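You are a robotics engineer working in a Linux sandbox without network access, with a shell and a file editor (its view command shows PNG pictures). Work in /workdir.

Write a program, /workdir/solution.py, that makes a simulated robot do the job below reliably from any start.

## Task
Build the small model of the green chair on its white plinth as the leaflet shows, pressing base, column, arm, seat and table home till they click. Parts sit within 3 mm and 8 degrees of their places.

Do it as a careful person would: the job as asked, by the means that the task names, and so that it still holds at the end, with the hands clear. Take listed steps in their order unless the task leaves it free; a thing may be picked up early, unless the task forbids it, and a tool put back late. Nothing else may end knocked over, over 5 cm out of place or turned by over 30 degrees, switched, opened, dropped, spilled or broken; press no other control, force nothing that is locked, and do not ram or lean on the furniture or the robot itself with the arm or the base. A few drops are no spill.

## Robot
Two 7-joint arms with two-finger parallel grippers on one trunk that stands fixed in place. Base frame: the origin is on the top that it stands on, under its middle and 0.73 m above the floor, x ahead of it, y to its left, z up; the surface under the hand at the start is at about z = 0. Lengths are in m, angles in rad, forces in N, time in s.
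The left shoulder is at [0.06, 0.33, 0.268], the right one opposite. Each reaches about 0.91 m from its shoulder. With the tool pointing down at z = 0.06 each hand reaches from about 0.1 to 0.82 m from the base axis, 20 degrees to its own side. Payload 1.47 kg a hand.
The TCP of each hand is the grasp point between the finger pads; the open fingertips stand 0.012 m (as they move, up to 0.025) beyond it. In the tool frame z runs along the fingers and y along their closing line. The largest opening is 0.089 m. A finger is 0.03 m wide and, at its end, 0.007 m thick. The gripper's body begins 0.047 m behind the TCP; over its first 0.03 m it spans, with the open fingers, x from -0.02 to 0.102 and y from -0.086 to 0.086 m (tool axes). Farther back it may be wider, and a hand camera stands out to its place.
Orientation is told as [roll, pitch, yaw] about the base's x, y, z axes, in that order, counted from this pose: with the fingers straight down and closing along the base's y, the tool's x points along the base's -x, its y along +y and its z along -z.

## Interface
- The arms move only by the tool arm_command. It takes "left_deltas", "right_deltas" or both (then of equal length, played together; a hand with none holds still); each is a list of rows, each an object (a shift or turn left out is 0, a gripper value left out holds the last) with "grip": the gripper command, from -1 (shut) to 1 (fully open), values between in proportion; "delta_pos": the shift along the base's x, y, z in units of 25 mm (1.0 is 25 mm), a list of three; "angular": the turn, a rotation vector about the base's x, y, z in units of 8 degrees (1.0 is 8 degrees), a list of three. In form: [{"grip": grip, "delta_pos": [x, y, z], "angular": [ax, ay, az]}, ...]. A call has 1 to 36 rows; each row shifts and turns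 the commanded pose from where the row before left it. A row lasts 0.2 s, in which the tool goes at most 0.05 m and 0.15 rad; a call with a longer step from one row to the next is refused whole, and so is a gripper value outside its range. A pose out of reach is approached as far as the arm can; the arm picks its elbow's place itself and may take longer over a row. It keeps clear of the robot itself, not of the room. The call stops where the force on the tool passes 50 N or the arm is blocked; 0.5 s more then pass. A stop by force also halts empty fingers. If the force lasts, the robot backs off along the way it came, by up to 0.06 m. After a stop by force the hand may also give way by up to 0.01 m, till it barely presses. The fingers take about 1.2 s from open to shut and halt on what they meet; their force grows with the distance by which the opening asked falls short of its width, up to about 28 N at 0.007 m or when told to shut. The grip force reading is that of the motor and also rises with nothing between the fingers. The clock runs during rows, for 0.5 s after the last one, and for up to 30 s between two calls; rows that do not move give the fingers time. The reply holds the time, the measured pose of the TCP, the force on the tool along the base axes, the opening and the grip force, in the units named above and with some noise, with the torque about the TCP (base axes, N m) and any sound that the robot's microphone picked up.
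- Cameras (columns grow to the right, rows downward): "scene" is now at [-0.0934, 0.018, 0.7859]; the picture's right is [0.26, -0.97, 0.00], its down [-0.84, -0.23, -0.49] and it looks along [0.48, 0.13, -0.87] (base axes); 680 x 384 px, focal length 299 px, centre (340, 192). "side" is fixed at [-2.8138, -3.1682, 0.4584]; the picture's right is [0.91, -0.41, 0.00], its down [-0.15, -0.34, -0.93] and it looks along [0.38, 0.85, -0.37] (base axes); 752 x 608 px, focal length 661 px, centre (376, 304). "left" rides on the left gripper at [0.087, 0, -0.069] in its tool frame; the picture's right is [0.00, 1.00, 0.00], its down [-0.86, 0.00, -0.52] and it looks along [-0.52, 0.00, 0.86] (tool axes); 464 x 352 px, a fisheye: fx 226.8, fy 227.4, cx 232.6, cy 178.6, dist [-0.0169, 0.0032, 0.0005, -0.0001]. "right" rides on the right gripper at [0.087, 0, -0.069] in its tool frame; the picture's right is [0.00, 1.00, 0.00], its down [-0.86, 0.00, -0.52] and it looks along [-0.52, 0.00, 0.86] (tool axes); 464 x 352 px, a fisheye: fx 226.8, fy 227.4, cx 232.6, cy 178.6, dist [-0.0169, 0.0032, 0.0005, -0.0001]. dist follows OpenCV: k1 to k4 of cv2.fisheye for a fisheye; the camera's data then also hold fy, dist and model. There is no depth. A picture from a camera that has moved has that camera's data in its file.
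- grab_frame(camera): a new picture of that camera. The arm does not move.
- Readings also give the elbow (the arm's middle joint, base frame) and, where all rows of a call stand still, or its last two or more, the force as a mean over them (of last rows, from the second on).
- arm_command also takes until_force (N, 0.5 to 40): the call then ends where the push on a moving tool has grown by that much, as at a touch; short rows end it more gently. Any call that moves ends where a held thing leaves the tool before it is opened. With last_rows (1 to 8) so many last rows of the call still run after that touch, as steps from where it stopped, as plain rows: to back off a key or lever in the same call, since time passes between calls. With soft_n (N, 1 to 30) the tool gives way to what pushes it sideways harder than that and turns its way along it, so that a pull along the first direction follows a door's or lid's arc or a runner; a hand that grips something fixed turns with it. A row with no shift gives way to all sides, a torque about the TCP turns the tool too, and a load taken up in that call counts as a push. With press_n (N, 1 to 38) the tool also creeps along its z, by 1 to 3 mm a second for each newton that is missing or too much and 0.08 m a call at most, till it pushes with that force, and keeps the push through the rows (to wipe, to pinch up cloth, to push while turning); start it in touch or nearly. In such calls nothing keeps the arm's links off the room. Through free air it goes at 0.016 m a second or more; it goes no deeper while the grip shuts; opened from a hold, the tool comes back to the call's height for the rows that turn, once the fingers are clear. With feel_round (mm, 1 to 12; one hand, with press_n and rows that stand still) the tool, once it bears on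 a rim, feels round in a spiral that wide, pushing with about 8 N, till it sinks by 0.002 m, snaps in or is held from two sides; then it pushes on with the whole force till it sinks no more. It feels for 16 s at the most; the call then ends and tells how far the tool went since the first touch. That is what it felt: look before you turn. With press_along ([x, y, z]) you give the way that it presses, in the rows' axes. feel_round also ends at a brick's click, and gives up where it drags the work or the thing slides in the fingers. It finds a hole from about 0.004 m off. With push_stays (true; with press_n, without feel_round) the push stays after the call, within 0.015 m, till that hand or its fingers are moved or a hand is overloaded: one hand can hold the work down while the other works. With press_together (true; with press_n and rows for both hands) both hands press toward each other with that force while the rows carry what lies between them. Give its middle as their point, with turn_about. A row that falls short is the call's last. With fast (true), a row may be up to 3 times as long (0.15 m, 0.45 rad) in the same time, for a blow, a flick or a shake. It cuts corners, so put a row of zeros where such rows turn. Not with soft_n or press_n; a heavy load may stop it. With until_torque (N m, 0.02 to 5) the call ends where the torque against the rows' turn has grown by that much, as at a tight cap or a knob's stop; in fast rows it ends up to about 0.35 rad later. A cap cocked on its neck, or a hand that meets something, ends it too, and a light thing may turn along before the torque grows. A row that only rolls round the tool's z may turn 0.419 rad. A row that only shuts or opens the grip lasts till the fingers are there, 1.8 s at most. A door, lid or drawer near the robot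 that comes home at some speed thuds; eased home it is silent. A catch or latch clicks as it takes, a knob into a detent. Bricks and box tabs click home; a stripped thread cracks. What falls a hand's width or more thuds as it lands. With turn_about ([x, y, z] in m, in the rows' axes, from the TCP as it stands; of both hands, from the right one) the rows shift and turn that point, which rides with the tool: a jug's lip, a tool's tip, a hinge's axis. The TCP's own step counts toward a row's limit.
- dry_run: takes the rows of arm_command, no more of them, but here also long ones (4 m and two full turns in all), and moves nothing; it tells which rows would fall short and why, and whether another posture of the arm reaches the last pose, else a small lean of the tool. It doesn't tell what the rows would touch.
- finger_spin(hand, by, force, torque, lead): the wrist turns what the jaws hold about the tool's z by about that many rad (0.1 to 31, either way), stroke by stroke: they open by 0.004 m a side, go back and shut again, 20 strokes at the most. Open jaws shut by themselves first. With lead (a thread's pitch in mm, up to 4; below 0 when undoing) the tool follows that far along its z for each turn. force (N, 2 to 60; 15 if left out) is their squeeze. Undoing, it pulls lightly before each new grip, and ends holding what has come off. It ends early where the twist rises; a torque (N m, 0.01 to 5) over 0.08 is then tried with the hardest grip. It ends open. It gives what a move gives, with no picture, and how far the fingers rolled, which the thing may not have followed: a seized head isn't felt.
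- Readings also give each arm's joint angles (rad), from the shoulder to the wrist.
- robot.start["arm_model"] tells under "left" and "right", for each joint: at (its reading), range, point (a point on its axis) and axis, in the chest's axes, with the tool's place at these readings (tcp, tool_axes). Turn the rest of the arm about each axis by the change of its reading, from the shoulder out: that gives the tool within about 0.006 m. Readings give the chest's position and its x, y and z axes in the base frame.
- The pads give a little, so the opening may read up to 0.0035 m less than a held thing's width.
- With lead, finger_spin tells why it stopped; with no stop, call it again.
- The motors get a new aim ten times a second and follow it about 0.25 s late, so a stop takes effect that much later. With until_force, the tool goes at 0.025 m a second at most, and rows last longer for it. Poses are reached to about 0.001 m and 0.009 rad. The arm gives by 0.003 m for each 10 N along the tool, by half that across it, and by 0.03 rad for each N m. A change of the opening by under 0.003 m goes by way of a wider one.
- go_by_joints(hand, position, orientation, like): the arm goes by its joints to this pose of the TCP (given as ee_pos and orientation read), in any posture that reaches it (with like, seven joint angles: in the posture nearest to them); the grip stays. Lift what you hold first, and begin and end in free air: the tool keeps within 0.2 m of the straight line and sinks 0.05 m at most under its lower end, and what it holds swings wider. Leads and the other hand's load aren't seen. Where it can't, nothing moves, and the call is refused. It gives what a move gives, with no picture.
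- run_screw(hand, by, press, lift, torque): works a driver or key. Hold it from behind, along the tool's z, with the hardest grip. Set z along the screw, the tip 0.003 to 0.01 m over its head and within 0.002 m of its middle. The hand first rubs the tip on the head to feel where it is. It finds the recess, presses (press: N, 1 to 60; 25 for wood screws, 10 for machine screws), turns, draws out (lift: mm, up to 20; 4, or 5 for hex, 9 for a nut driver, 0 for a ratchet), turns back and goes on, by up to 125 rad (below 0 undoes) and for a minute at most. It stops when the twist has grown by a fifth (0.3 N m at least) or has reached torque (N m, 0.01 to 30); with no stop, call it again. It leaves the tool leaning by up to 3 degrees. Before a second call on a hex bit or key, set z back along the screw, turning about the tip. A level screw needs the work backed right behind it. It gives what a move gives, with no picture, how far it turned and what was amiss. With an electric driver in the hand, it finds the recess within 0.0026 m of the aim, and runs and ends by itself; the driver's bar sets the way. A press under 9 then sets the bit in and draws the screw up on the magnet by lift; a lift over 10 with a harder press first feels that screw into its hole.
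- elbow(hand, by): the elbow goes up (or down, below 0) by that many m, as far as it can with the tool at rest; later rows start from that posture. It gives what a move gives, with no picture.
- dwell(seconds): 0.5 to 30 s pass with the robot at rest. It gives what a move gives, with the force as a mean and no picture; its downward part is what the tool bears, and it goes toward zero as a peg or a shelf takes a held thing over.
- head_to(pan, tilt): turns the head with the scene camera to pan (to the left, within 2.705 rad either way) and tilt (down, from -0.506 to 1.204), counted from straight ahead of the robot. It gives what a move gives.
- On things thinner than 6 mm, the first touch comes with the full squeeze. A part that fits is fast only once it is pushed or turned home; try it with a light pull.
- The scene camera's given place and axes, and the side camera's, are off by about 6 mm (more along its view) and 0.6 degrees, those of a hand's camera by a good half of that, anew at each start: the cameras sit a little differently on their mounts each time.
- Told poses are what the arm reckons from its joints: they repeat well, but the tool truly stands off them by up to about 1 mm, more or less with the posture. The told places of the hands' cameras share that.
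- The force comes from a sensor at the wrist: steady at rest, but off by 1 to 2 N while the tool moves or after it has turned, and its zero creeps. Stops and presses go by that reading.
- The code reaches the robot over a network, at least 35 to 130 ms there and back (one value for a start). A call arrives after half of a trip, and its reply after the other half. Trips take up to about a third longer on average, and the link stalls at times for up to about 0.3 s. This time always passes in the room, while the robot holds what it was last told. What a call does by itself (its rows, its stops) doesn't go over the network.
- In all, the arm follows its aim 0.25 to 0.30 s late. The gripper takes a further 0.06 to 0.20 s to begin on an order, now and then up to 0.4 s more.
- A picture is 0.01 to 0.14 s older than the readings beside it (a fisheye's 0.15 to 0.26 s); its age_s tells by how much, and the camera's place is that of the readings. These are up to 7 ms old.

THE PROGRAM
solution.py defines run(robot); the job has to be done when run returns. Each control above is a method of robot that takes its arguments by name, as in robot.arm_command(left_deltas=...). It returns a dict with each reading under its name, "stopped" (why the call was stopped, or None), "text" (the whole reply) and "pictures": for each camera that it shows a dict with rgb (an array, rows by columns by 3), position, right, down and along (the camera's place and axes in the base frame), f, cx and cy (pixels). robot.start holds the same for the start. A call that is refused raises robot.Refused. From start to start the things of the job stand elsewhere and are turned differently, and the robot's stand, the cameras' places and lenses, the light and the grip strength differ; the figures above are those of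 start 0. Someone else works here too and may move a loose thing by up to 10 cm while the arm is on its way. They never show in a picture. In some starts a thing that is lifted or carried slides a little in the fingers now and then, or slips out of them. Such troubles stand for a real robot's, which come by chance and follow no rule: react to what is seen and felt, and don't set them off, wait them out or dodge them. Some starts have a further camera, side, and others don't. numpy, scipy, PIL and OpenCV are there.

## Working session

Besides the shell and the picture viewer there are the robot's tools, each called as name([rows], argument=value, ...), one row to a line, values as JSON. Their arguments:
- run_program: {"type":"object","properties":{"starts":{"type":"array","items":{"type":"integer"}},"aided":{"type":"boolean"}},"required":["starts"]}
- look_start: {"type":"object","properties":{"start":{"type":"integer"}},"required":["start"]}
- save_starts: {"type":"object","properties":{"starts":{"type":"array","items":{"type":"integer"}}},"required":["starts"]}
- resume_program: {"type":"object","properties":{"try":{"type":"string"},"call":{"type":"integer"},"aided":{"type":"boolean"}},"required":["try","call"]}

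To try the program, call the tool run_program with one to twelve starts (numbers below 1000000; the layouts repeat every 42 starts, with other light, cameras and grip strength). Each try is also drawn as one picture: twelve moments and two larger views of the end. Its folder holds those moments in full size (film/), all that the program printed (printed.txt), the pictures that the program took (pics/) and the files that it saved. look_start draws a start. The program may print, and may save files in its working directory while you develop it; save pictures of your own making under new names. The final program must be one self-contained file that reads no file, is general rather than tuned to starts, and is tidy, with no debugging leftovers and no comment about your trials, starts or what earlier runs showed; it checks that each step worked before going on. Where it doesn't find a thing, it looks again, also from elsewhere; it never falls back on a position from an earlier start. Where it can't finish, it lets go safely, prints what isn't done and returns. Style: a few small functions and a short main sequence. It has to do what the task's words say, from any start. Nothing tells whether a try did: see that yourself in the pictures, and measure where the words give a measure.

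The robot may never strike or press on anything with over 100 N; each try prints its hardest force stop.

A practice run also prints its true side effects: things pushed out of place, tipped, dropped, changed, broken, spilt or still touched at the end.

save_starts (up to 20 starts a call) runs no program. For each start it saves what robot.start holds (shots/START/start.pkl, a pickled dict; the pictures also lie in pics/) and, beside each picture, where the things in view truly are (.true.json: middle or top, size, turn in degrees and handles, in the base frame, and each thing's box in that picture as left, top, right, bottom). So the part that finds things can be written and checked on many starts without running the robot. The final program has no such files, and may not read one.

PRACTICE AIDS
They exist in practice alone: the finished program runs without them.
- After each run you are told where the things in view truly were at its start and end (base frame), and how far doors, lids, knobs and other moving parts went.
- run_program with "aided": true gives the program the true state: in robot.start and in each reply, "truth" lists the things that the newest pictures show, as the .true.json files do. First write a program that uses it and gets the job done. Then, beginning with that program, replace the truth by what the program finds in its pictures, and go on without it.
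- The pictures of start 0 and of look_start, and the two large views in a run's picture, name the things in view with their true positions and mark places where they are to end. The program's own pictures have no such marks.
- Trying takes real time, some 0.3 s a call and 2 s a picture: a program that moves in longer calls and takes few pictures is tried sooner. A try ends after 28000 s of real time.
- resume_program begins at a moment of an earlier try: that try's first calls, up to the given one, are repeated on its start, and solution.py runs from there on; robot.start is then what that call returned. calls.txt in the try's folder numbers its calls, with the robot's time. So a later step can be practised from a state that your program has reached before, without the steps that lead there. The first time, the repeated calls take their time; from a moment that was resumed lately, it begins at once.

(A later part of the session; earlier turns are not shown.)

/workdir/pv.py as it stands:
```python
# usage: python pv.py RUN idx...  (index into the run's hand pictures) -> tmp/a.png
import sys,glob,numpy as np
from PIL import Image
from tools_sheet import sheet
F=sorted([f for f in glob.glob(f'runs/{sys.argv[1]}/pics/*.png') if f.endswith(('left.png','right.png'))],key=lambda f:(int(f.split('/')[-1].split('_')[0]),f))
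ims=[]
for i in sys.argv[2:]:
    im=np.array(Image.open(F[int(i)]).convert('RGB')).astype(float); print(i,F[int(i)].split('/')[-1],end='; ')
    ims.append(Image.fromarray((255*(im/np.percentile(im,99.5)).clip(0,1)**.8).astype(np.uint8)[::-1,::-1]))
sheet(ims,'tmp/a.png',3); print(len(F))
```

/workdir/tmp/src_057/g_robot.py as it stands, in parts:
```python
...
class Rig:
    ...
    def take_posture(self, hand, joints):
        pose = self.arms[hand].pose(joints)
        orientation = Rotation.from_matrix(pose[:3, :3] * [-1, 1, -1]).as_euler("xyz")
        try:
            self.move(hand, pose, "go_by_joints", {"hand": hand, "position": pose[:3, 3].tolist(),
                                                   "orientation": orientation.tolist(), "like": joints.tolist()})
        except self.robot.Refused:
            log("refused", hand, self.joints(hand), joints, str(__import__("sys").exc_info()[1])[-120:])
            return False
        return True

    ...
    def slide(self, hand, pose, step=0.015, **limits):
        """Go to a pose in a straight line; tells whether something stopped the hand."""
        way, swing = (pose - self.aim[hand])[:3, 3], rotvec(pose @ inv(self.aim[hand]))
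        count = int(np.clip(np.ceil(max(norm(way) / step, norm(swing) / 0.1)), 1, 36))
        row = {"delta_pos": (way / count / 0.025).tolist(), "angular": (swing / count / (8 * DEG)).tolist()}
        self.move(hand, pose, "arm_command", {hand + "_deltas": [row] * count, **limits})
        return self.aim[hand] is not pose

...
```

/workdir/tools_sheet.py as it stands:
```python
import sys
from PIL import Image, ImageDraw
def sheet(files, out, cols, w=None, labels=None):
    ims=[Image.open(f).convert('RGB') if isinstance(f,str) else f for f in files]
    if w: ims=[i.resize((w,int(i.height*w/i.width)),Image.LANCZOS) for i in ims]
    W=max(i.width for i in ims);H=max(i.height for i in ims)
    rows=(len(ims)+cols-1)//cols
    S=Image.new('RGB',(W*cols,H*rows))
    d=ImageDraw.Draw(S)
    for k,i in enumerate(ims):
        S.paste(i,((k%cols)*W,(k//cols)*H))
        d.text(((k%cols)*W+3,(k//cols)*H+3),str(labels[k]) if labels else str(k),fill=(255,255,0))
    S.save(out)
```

```bash
cd /workdir && awk '{if($4=="grab_frame"){g++} else if($4!="dwell"){ if($4!=p){printf "\n%s %ss g%d %s",$1,$2,g,$4} else printf "+"; p=$4; if(NF>4) printf " [%s]",$0}}' runs/057_start394960/calls.txt | tail -n +60 | sed 's/go_by_joints/J/;s/arm_command/A/' | paste -sd' ' | fold -w 200 | tail -22; cat runs/057_start394960/printed.txt | head -5
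```

```text
461 823.4s g91 J 464 826.9s g92 A+++ 468 834.7s g92 J++++++++++ 485 857.2s g95 A+++ 489 872.0s g95 J++++++++++ 504 900.0s g97 A 505 902.9s g97 J+++++++++ 521 934.1s g100 A 522 937.2s g100 J++ 527 944.
0s g101 A++ 530 950.3s g101 J++ 533 957.7s g101 A 534 960.2s g101 J++++++ 547 983.8s g104 A 548 985.4s g104 J+++ 554 994.8s g105 A+++ 558 1002.6s g105 J++++++ 571 1017.9s g108 A+++ 575 1030.6s g108 J+
+++ 584 1048.6s g110 A 585 1050.8s g110 J++++ 596 1085.6s g113 A 597 1088.4s g113 J 600 1092.1s g114 A+++ 604 1102.6s g114 J++ 609 1113.7s g115 A+++ 613 1122.6s g115 J 614 1124.4s g115 A 615 1127.0s g
115 J+++ 625 1145.9s g118 A 626 1147.9s g118 J 629 1151.5s g119 A+++ 633 1159.5s g119 J+++ 643 1177.3s g122 A++++ 648 1195.2s g122 J++++ 657 1216.8s g124 A 658 1219.9s g124 J++++++++++++++++ 685 1271.
1s g129 A 686 1273.5s g129 J+ 690 1279.7s g130 A+ 692 1290.5s g130 J+ 694 1294.4s g130 A 695 1296.8s g130 J+++++++++++++++++ 723 1351.3s g135 A 724 1353.8s g135 J+ 728 1359.1s g136 A+++ 732 1368.2s g1
36 J+++++ 740 1380.2s g137 A+++ 744 1395.2s g137 J+ 746 1400.7s g137 A 747 1402.5s g137 J++++++++++++++++ 774 1446.6s g142 A 775 1449.5s g142 J+ 779 1455.2s g143 A++++ 784 1464.3s g143 J++++++++ 799 1
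489.0s g146 A+++++++ 807 1510.4s g146 J++++++ 818 1528.2s g148 A 819 1530.8s g148 J++++++ 832 1553.2s g151 A 833 1555.8s g151 J+ 837 1561.6s g152 A+++ 841 1570.7s g152 J+++++ 853 1585.7s g155 A+++ 857
 1595.8s g155 J++++++++++++++ 884 1640.5s g161 A 885 1643.0s g161 J+++++++++++++++++++++++++++++++++++++++++++++++++++++++++++++++++++++++++++++++++++++++++++++++++++++++++++++++++++++++++++++++++++++
++++++++++++++++++++++++++++++++++++++++++++++++++++++++++++++++++++++++++++++++++++++++++++++++++++++++++++++++++++++++++++++++++++++++++++++++++++++++++++++++++++++++++++++++++++++++++++++++++++++++
++++++++++++++++
Trying again, as something is in the way to the swing arm.
Trying again, as something is in the way to the table.
Trying again, as an arm met something on its way.
Trying again, as the tablet does not stay in its place.
Trying again, as no hand can grasp the tablet.
```

```bash
cd /workdir && awk '{if($4=="grab_frame"){g++; t="G"g} else t=$4; if($1>=686 && $1<=860) printf "%s:%s:%s ",$1,$2,t}' runs/057_start394960/calls.txt | sed 's/go_by_joints/J/g;s/arm_command/A/g;s/dwell/d/g' | fold -w 200; python pv.py 057_start394960 138 139 140 141 142 143 144 145 146 147 148 149
```

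```text
686:1273.5:J 687:1275.8:J 688:1276.9:d 689:1277.0:G130 690:1279.7:A 691:1281.1:A 692:1290.5:J 693:1292.8:J 694:1294.4:A 695:1296.8:J 696:1299.0:J 697:1300.8:J 698:1301.9:d 699:1302.0:G131 700:1304.0:J
 701:1308.3:J 702:1309.9:J 703:1310.8:J 704:1312.0:d 705:1312.1:G132 706:1313.4:J 707:1316.0:J 708:1317.9:J 709:1320.0:J 710:1321.2:d 711:1321.3:G133 712:1324.0:J 713:1325.1:d 714:1325.2:G134 715:1327
.5:J 716:1330.3:J 717:1333.0:J 718:1334.2:J 719:1335.3:d 720:1335.5:G135 721:1346.1:J 722:1349.0:J 723:1351.3:A 724:1353.8:J 725:1355.4:J 726:1356.5:d 727:1356.6:G136 728:1359.1:A 729:1361.6:A 730:136
3.8:A 731:1366.3:A 732:1368.2:J 733:1369.8:J 734:1371.5:J 735:1373.1:J 736:1374.5:J 737:1376.0:J 738:1377.1:d 739:1377.2:G137 740:1380.2:A 741:1382.3:A 742:1385.1:A 743:1387.7:A 744:1395.2:J 745:1399.
1:J 746:1400.7:A 747:1402.5:J 748:1403.9:J 749:1404.9:J 750:1406.0:d 751:1406.2:G138 752:1407.4:J 753:1409.8:J 754:1411.8:J 755:1413.6:J 756:1414.5:J 757:1415.6:d 758:1415.7:G139 759:1417.6:J 760:1418
.7:J 761:1421.2:J 762:1423.7:J 763:1425.8:J 764:1426.9:d 765:1427.0:G140 766:1428.5:J 767:1431.5:J 768:1432.7:d 769:1432.8:G141 770:1436.7:J 771:1437.8:d 772:1437.9:G142 773:1444.9:J 774:1446.6:A 775:
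1449.5:J 776:1451.6:J 777:1452.7:d 778:1452.8:G143 779:1455.2:A 780:1457.4:A 781:1458.6:A 782:1460.0:A 783:1462.5:A 784:1464.3:J 785:1466.0:J 786:1467.7:J 787:1469.4:J 788:1471.1:J 789:1472.8:J 790:14
74.5:J 791:1475.6:d 792:1475.7:G144 793:1478.8:J 794:1479.9:d 795:1480.0:G145 796:1485.6:J 797:1486.7:d 798:1486.8:G146 799:1489.0:A 800:1492.7:A 801:1493.5:A 802:1495.7:A 803:1496.5:A 804:1498.8:A 80
5:1502.4:A 806:1504.0:A 807:1510.4:J 808:1511.5:d 809:1511.7:G147 810:1515.3:J 811:1516.4:d 812:1516.5:G148 813:1518.6:J 814:1520.4:J 815:1521.6:J 816:1524.4:J 817:1526.6:J 818:1528.2:A 819:1530.8:J 8
20:1531.9:d 821:1532.0:G149 822:1533.8:J 823:1535.8:J 824:1536.9:d 825:1537.0:G150 826:1539.0:J 827:1542.8:J 828:1544.0:d 829:1544.1:G151 830:1548.5:J 831:1551.2:J 832:1553.2:A 833:1555.8:J 834:1558.0
:J 835:1559.2:d 836:1559.3:G152 837:1561.6:A 838:1564.0:A 839:1565.8:A 840:1568.3:A 841:1570.7:J 842:1572.4:J 843:1574.0:J 844:1575.1:d 845:1575.2:G153 846:1577.1:J 847:1578.4:J 848:1579.5:d 849:1579.
6:G154 850:1581.7:J 851:1582.8:d 852:1582.9:G155 853:1585.7:A 854:1589.3:A 855:1592.1:A 856:1594.7:A 857:1595.8:J 858:1598.3:J 859:1599.4:d 860:1599.5:G156 138 796_right.png; 139 808_right.png; 140 815_right.png; 141 823_right.png; 142 827_right.png; 143 830_right.png; 144 836_left.png; 145 850_left.png; 146 853_right.png; 147 856_right.png; 148 868_right.png; 149 871_right.png; 439
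```

View /workdir/tmp/a.png

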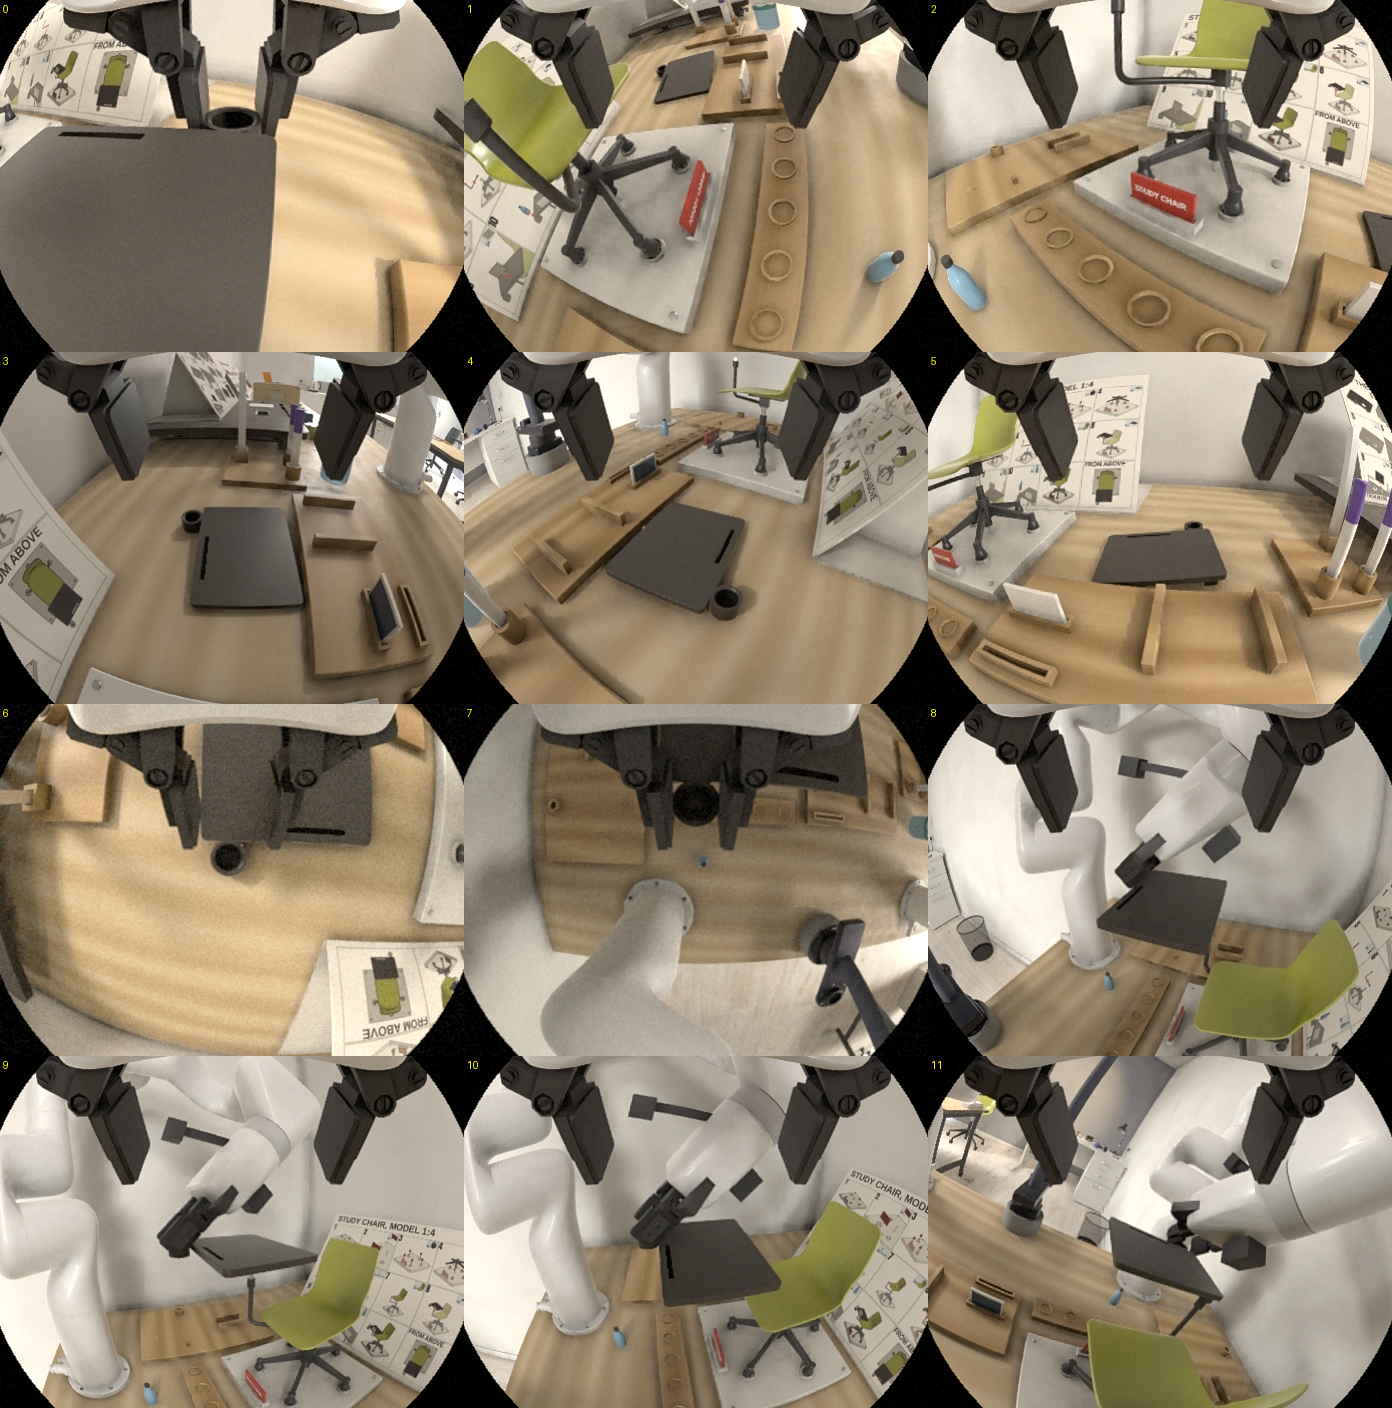

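```bash
cd /workdir && ls runs/057_start394960/pics | grep png | sort -n | awk -F_ '$1>=830 && $1<=1050' | paste -sd' '; python pv.py 057_start394960 148 149 150 151 152 153 154 155 156 157 158 159
```

```text
830_right.png 836_left.png 850_left.png 853_right.png 856_right.png 868_right.png 871_right.png 880_right.png 884_right.png 888_right.png 895_right.png 905_right.png 909_left.png 912_left.png 920_right.png 923_right.png 926_right.png 930_right.png 935_right.png 941_right.png 949_right.png 952_right.png 956_right.png 959_right.png 962_right.png 965_right.png 968_right.png 971_right.png 977_right.png 982_right.png 985_right.png 989_right.png 992_right.png 995_right.png 998_right.png 1001_right.png 1005_right.png 1008_right.png 1011_right.png 1014_right.png 1017_right.png 1021_left.png 1024_left.png 1027_left.png 1030_left.png 1033_left.png 1036_left.png 1039_left.png 1042_left.png 1045_left.png 1048_left.png
148 868_right.png; 149 871_right.png; 150 880_right.png; 151 884_right.png; 152 888_right.png; 153 895_right.png; 154 905_right.png; 155 909_left.png; 156 912_left.png; 157 920_right.png; 158 923_right.png; 159 926_right.png; 439
```

View /workdir/tmp/a.png

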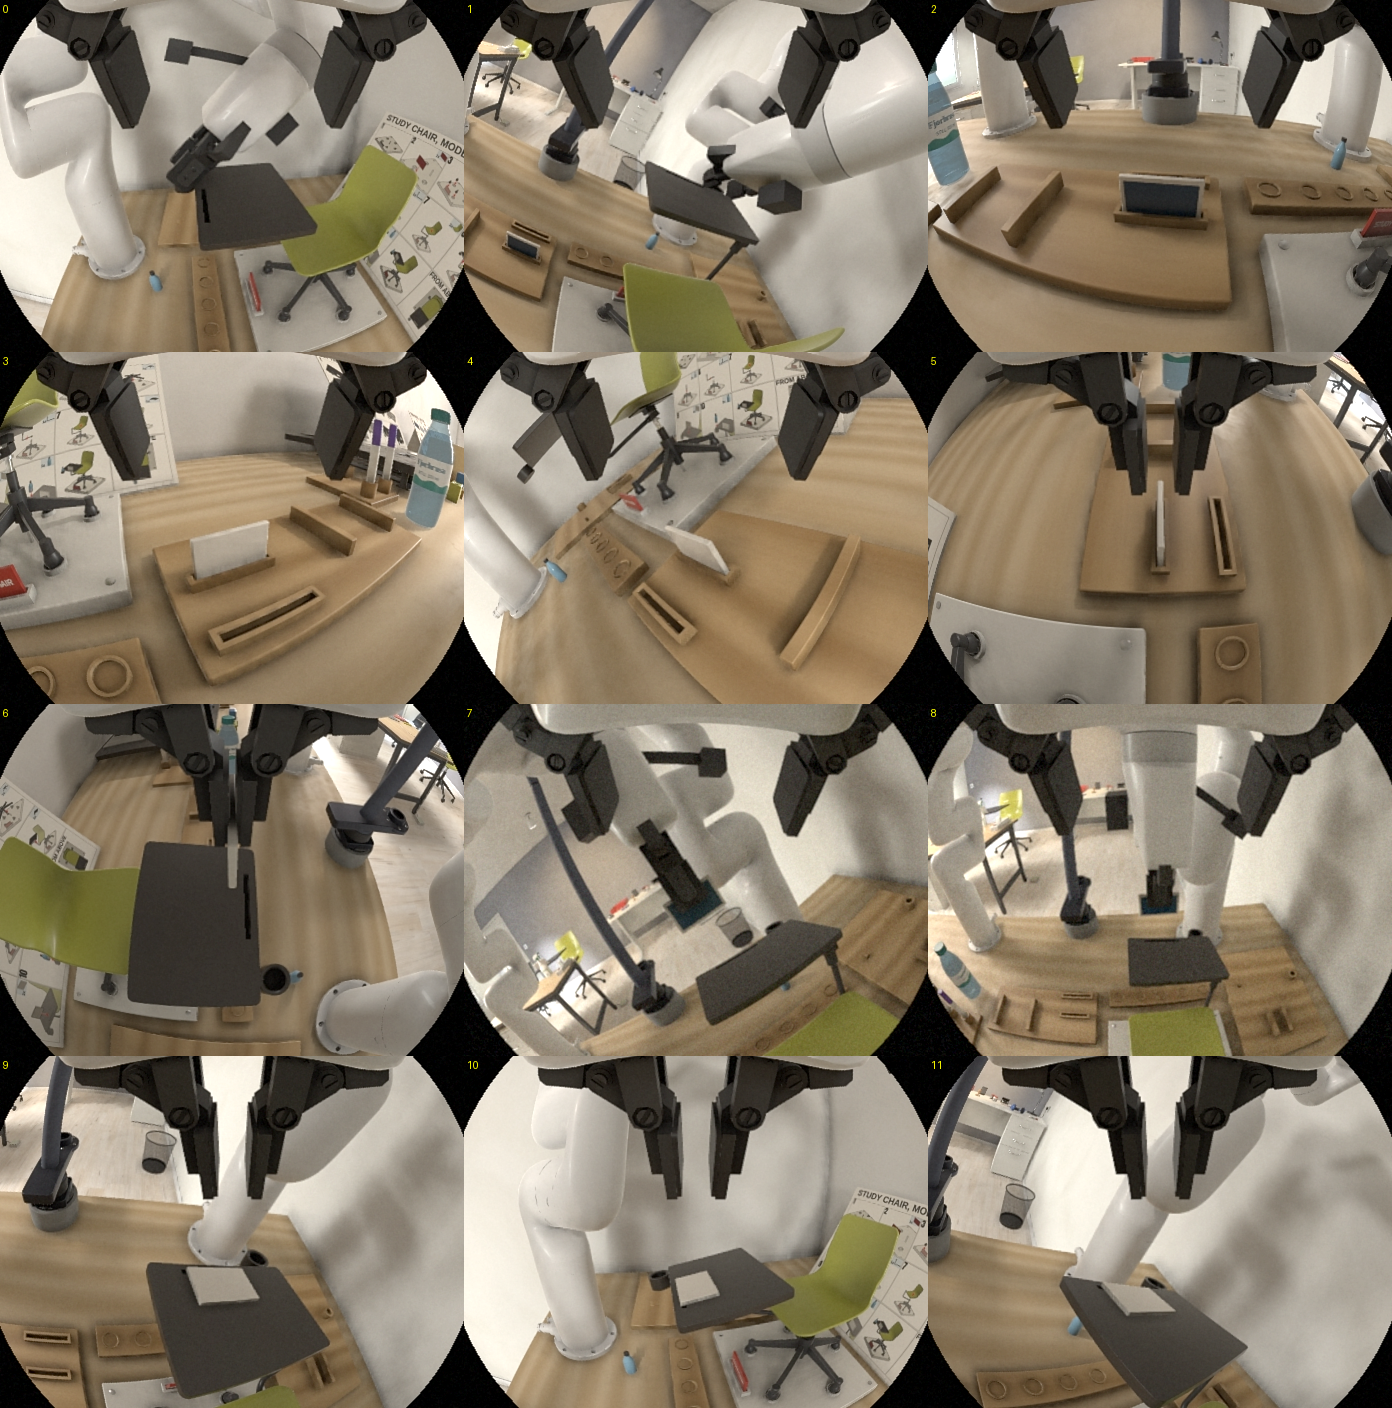

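```bash
cd /workdir && sed -n 853,880p runs/057_start394960/calls.txt | paste -sd';'; cat runs/057_start394960/pics/850_left.json; echo; ls runs/057_start394960/film; cat src/d_arm.py
```

```text
853 1585.7 s arm_command;854 1589.3 s arm_command;855 1592.1 s arm_command;856 1594.7 s arm_command;857 1595.8 s go_by_joints;858 1598.3 s go_by_joints;859 1599.4 s dwell;860 1599.5 s grab_frame;861 1602.2 s go_by_joints;862 1603.3 s dwell;863 1603.4 s grab_frame;864 1606.7 s go_by_joints;865 1607.8 s dwell;866 1607.9 s grab_frame;867 1609.1 s go_by_joints;868 1613.1 s go_by_joints;869 1614.2 s dwell;870 1614.4 s grab_frame;871 1617.0 s go_by_joints;872 1623.3 s go_by_joints;873 1624.2 s go_by_joints;874 1625.3 s dwell;875 1625.4 s grab_frame;876 1627.7 s go_by_joints;877 1629.7 s go_by_joints;878 1632.9 s go_by_joints;879 1633.8 s go_by_joints;880 1635.0 s dwell
{"position": [0.2163, 0.2617, 0.3773], "right": [0.0023, 1.0, 0.001], "down": [0.9709, -0.002, -0.2392], "along": [-0.2392, 0.0016, -0.9709], "f": 226.8, "cx": 232.6, "cy": 178.6, "fy": 227.4, "dist": [-0.0169, 0.0032, 0.0005, -0.0001], "model": "fisheye", "age_s": 0.171}
00_0s.png
01_56s.png
02_171s.png
03_273s.png
04_424s.png
05_667s.png
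06_1023s.png
07_1276s.png
08_1572s.png
09_1937s.png
10_2650s.png
11_3033s.png
# ---------------------------------------------------------------- arm kinematics

# Spheres (x, y, z, radius in mm from the shoulder) round each link of the left arm at zero joint angles.
LINK_SPHERES = [
    [(0, 0, -280, 64), (0, 0, -210, 50), (0, 0, -160, 50), (0, 0, -110, 50), (0, 0, -55, 52), (0, 0, 0, 62)],
    [(0, -50, 0, 52), (0, -85, 0, 52), (0, -90, 55, 48), (0, -80, 110, 52), (0, -40, 115, 52), (0, 0, 125, 58),
     (0, 0, 175, 48)],
    [(0, 0, 220, 50), (20, 0, 260, 52), (52, 0, 293, 54), (52, 40, 293, 46)],
    [(52, 82, 293, 48), (15, 85, 335, 44), (-22, 80, 375, 48), (-25, 40, 380, 46), (-25, 0, 385, 52),
     (-25, 0, 440, 45)],
    [(-25, 0, 490, 44), (-25, 0, 535, 44), (-25, 30, 585, 40), (-25, 42, 635, 44)],
    [(-25, -10, 635, 43), (-25, -50, 635, 45), (-65, -35, 635, 45), (-101, 0, 630, 52), (-101, 0, 680, 43),
     (-101, 0, 720, 43)]]
MAST = np.array([(-0.01, 0, z, 0.06 if z < 0.13 else 0.04) for z in np.arange(0, 0.75, 0.04)] + [(-0.06, 0, 0.78, 0.11)])
# The angles within which each joint is kept, and about how far it moves the hand for each radian.
USUAL = np.array([(-1.9, 1.9), (-0.8, 9), (-1.9, 1.9), (-9, 9), (-9, 9), (0.15, 9), (-9, 9)])
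LEVERS = np.array([0.5, 0.5, 0.4, 0.5, 0.3, 0.3, 0.12])
ARM_GAP, SELF_GAP, ROOM = 0.018, 0.036, 0.015
TRAVEL_GAPS = np.array([0.022, 0.025, 0.035])  # for the arm, the hand and its load


class Arm:
    """Kinematics of one 7-joint arm: spherical shoulder, offset elbow and offset wrist."""

    def __init__(self, model, chest):
        self.axes = unit(np.array(model["axis"]))
        self.points = np.array(model["point"]) + chest
        self.tool = shift(model["tcp"] + chest)
        self.tool[:3, :3] = np.array(model["tool_axes"]).T
        self.limits = np.array(model["range"])
        links = self.links(-np.array(model["at"]))
        self.points = np.array([apply(link, p[None])[0] for link, p in zip(links, self.points)])
        self.axes = np.round([link[:3, :3] @ axis for link, axis in zip(links, self.axes)])
        self.tool = links[6] @ self.tool
        self.tool[:3, :3] = np.round(self.tool[:3, :3])
        self.link = np.repeat(range(6), [len(spheres) for spheres in LINK_SPHERES])
        self.body = np.concatenate(LINK_SPHERES) * MM * [1, np.sign(self.points[0, 1]), 1, 1]
        self.body[:, :3] += self.points[0]

    def links(self, joints):
        """Displacement of each link from the zero posture, shape (..., 7, 4, 4)."""
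        joints = np.asarray(joints)
        links = np.zeros(joints.shape + (4, 4))
        turns = Rotation.from_rotvec((joints[..., None] * self.axes).reshape(-1, 3)).as_matrix()
        links[..., :3, :3] = turns.reshape(joints.shape + (3, 3))
        links[..., :3, 3] = self.points - (links[..., :3, :3] @ self.points[..., None])[..., 0]
        links[..., 3, 3] = 1
        for k in range(1, 7):
            links[..., k, :, :] = links[..., k - 1, :, :] @ links[..., k, :, :]
        return links

    def limited(self, joints, margin=0.12):
        return joints.clip(*(self.limits + [margin, -margin]).T).clip(*USUAL.T)

    def pose(self, joints):
        return self.links(joints)[..., 6, :, :] @ self.tool

    def spheres(self, joints):
        centres = apply(self.links(joints)[..., self.link, :, :], self.body[:, None, :3])[..., 0, :]
        return np.concatenate([centres, self.body[:, 3:] + 0 * centres[..., :1]], -1)

    def postures(self, pose, margin=0.12):
        """Elbow-up postures that reach a pose, one for each sampled angle of the last joint."""
        shoulder, elbow, wrist, flange = self.points[[0, 3, 5, 6]]
        upper, lower = elbow - shoulder, wrist - elbow
        sign = self.axes.sum(1)
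        q7 = np.linspace(*self.limits[6], 701)
        last = pose @ inv(self.tool)
        r6 = last[:3, :3] @ Rotation.from_rotvec(-q7[:, None] * self.axes[6]).as_matrix()
        reach = apply(last, flange[None]) + r6 @ (wrist - flange) - shoulder
        bend = (dot(reach, reach) - upper @ upper - lower @ lower) / (2 * norm(upper) * norm(lower))
        q4 = np.arccos(np.clip(bend, -1, 1)) + np.arctan2(upper[0], upper[2]) - np.arctan2(lower[0], lower[2])
        r4 = Rotation.from_rotvec(q4[:, None] * Y).as_matrix()
        line, aim = unit(upper + r4 @ lower), unit(reach)
        across, axis6 = np.cross(line, Y), r6[:, :, 1]
        side = axis6 - aim * dot(aim, axis6)[:, None]
        cos = -dot(r4[:, :, 2], line) * dot(aim, axis6) / (dot(r4[:, :, 2], across) * norm(side) + 1e-12)
        up = np.cross(aim, unit(side))
        swivel = cos[:, None] * unit(side) + (np.sqrt(np.clip(1 - cos ** 2, 0, 1)) * np.sign(up[:, 2]))[:, None] * up
        swivel = unit(swivel)
        r3 = np.stack([aim, np.cross(swivel, aim), swivel], 2) @ np.stack([line, 0 * line + Y, across], 1)
        rest = np.swapaxes(r3 @ r4, 1, 2) @ r6
        q5, q6 = np.arctan2(-rest[:, 0, 1], rest[:, 1, 1]), np.arctan2(-rest[:, 2, 0], rest[:, 2, 2])
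        found = []
        for s in (1, -1):
            q1, q3 = np.arctan2(s * r3[:, 1, 2], s * r3[:, 0, 2]), np.arctan2(s * r3[:, 2, 1], -s * r3[:, 2, 0])
            q2 = s * np.arccos(np.clip(r3[:, 2, 2], -1, 1))
            joints = np.column_stack([q1, q2, q3, q4, q5, q6, q7 * sign[6]]) * sign
            found.append(joints[(joints == self.limited(joints, margin)).all(1) & (abs(bend) < 1) & (abs(cos) < 1)])
        found = np.concatenate(found)
        return found[np.unique(np.cumsum(norm(np.diff(found, axis=0, prepend=0))) // 0.12, True)[1]]


# ---------------------------------------------------------------- keeping clear

def within(columns, corners, margin):
    """Those points, given as columns, that are in or near the box round some corners."""
    low, high = np.float32([corners.min(0) - margin, corners.max(0) + margin])[..., None]
    return columns.compress(((columns > low) & (columns < high)).all(0), 1)


class Surroundings:
    """What one arm has to keep clear of: walls (planes), things (mostly as points) and robot parts (spheres)."""

    def __init__(self, arm, walls, things, spheres):
        self.arm, self.walls, self.things, self.spheres = arm, walls, things, spheres
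        points = np.concatenate([thing.points() for thing in things])
        self.points, self.tree = points.T.astype(np.float32, order="C"), cKDTree(thinned(points, 7 * MM), compact_nodes=False)

    def wall_gap(self, points):
        return (points @ self.walls[:, :3].T + self.walls[:, 3]).min(-1)

    def sphere_gap(self, points):
        return (cdist(points.reshape(-1, 3), self.spheres[:, :3]) - self.spheres[:, 3]).min(1).reshape(points.shape[:-1])

    def arm_gap(self, joints):
        """Least clearance of the moving links in each posture."""
        spheres = self.arm.spheres(joints)
        centres, radii = spheres[..., self.arm.link > 0, :3], spheres[..., self.arm.link > 0, 3]
        gap = np.minimum(self.wall_gap(centres), self.tree.query(centres, distance_upper_bound=0.1)[0])
        gap = (np.minimum(np.minimum(gap, centres[..., 2]), self.sphere_gap(centres) - 0.015) - radii).min(-1)
        wrist, base = spheres[..., self.arm.link > 4, None, :], spheres[..., None, self.arm.link < 2, :]
        own = norm(wrist[..., :3] - base[..., :3]) - wrist[..., 3] - base[..., 3]
        return np.minimum(gap, own.min((-1, -2)) - 0.005)

    def thing_gaps(self, pose, opening, margin=ROOM):
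        """How far the points of things near the gripper are from it."""
        shape, local = gripper(opening), inv(pose).astype(np.float32)
        near = local[:3, :3] @ within(self.points, apply(pose, shape.corners), margin) + local[:3, 3:]
        gaps = [(planes[:, :3] @ within(near, hull.points, margin) + planes[:, 3:]).max(0)
                for hull, planes in zip(shape.hulls, shape.faces)]
        return np.concatenate(gaps)

    def tip_gap(self, pose, opening):
        """Least clearance of the fingers' corners, which are slim enough to pass between the points of things."""
        tips = apply(pose, np.concatenate([hull.points[:4] for hull in gripper(opening).hulls[:3:2]]))
        near = [thing for thing in self.things if norm(thing.middle() - pose[:3, 3]) < thing.shape.radius + 0.06]
        return min([thing.distance(tips).min() for thing in near], default=1)

    def hand_gap(self, pose, opening, joints=None, margin=ROOM):
        """Least clearance of the gripper; the robot itself counts as nearer than it is."""
        corners, spheres = apply(pose, gripper(opening).corners), self.spheres
        if joints is not None:
            spheres = np.r_[spheres, self.arm.spheres(joints)[self.arm.link < 5]]
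        ranges = gripper(opening).tree.query(apply(inv(pose), spheres[:, :3]), distance_upper_bound=0.17)[0] - spheres[:, 3]
        least = np.where(spheres[:, 2] < 0.2, 0.018, SELF_GAP)
        gap = min(self.wall_gap(corners).min(), corners[:, 2].min(), ((ranges - least) / (SELF_GAP + ROOM - least)).min() * margin)
        return self.thing_gaps(pose, opening, margin).min(initial=gap) if gap > 0 else gap

    def load_gap(self, points):
        gap = np.minimum(self.tree.query(points, distance_upper_bound=0.04)[0], points[:, 2])
        return min(gap.min(), self.wall_gap(points).min(), self.sphere_gap(points).min())

    def strain(self, joints, gaps):
        """How awkward postures are: the elbow to the side, joints near their limits, links near something."""
        low, high = self.arm.limits.T + [[0.4, 0.4, 0.4, 0.4, 0.4, 2.4, 0.4], [-0.4, -0.4, -0.4, -0.75, -0.4, -0.4, -0.4]]
        return (2 * self.arm.links(joints)[..., 2, 2, 1] ** 2 + 0.1 * joints[..., 2] ** 2 + 0.1 * joints[..., 4] ** 2
                + 600 * np.maximum(0.06 - gaps, 0) ** 2 + 3 * norm(joints - np.clip(joints, low, high)) ** 2)

    def postures(self, pose, opening, near=None, roomy=False):
        """Clear postures for a pose, the most comfortable first; if `roomy`, only those with room to spare."""
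        if self.hand_gap(pose, opening) > roomy * ROOM and len(joints := self.arm.postures(pose)):
            gaps = self.arm_gap(joints)
            strain = self.strain(joints, gaps)
            order = np.argsort(strain + (0 if near is None else 0.05 * norm(joints - near) ** 2))
            usable = (gaps > ARM_GAP + roomy * ROOM) & (strain * roomy < 1.2)
            yield from (q for q in joints[order[usable[order]]][:24:3] if self.hand_gap(pose, opening, q) > roomy * 0.005)

    def like(self, pose, opening, joints):
        """The clear posture for a pose that is much like a given one, if there is one."""
        found = sorted(self.arm.postures(pose, 0.05), key=lambda q: norm(q - joints))[:4]
        yield from itertools.islice((q for q in found if norm(q - joints) < 0.8 and self.arm_gap(q) > 0.7 * ARM_GAP
                                     and self.hand_gap(pose, opening, q) > 0), 1)

    def slack(self, joints, opening, load):
        """Clearances of arm, hand and load, up to what travelling needs."""
        pose = self.arm.pose(joints)
        gaps = [self.arm_gap(joints), self.hand_gap(pose, opening, joints, TRAVEL_GAPS[1]),
                self.load_gap(apply(pose, load)) if len(load) else 1]
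        return np.minimum(gaps, TRAVEL_GAPS)

    def route(self, start, goal, opening, load):
        """Postures that lead from start to goal through free air. Ways branch out from either end till two meet."""
        slack = functools.cache(lambda *joints: self.slack(np.array(joints), opening, load))

        def free(a, b):
            """Only near its ends may a stretch be as tight as those are."""
            length = norm((a - b) * LEVERS)
            shares = RANDOM.permutation(np.linspace(0, 1, int(length / 0.012) + 3))[:, None]
            steps = a + (b - a) * shares
            near_a, near_b = (slack(*end) + 0.04 * ramp(way * length, 0.04, 0.25) for end, way in ((a, shares), (b, 1 - shares)))
            needs = np.minimum(np.minimum(near_a, near_b), TRAVEL_GAPS) - 2 * MM
            return (self.arm_gap(steps) >= needs[:, 0]).all() and all((slack(*q) >= need).all() for q, need in zip(steps, needs))

        ways, others, way = [], [[goal]], [start]
        for _ in range(600):
            if len(way) == 1 or (slack(*way[-1]) >= np.minimum(slack(*way[-2]), 0.7 * TRAVEL_GAPS)).all() and free(*way[-2:]):
                other = min(others, key=lambda other: norm((other[-1] - way[-1]) * LEVERS))
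                if free(way[-1], other[-1]):
                    return shortened(way + other[::-1] if way[0] is start else other + way[::-1], free)
                ways.append(way)
            if len(ways) > len(others) or RANDOM.random() < 0.3:
                ways, others = others, ways
            way = ways[RANDOM.integers(len(ways))]
            way = way + [self.stopover(way[-1], others[-1][-1])]
        return None

    def stopover(self, joints, toward):
        """A random posture, either with the hand drawn back and raised, or on the way toward another."""
        size = RANDOM.random()
        step = RANDOM.uniform((-0.1, -0.1, 0), (0.1, 0.1, 0.35)) * size
        if RANDOM.random() < 0.5 and len(found := self.arm.postures(shift(step) @ behind(self.arm.pose(joints), 0.1 * size))):
            return found[norm((found - joints) * LEVERS).argmin()]
        return self.arm.limited(joints + ((toward - joints) * RANDOM.random(7) + RANDOM.normal(0, 0.3, 7)) * size)


def shortened(way, free):
    """The stops after the first on a way, without those that can be skipped."""
    far = next((k for k in range(len(way) - 1, 1, -1) if free(way[0], way[k])), 1)
    return [way[far]] + shortened(way[far:], free) if len(way) > 1 else []
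```

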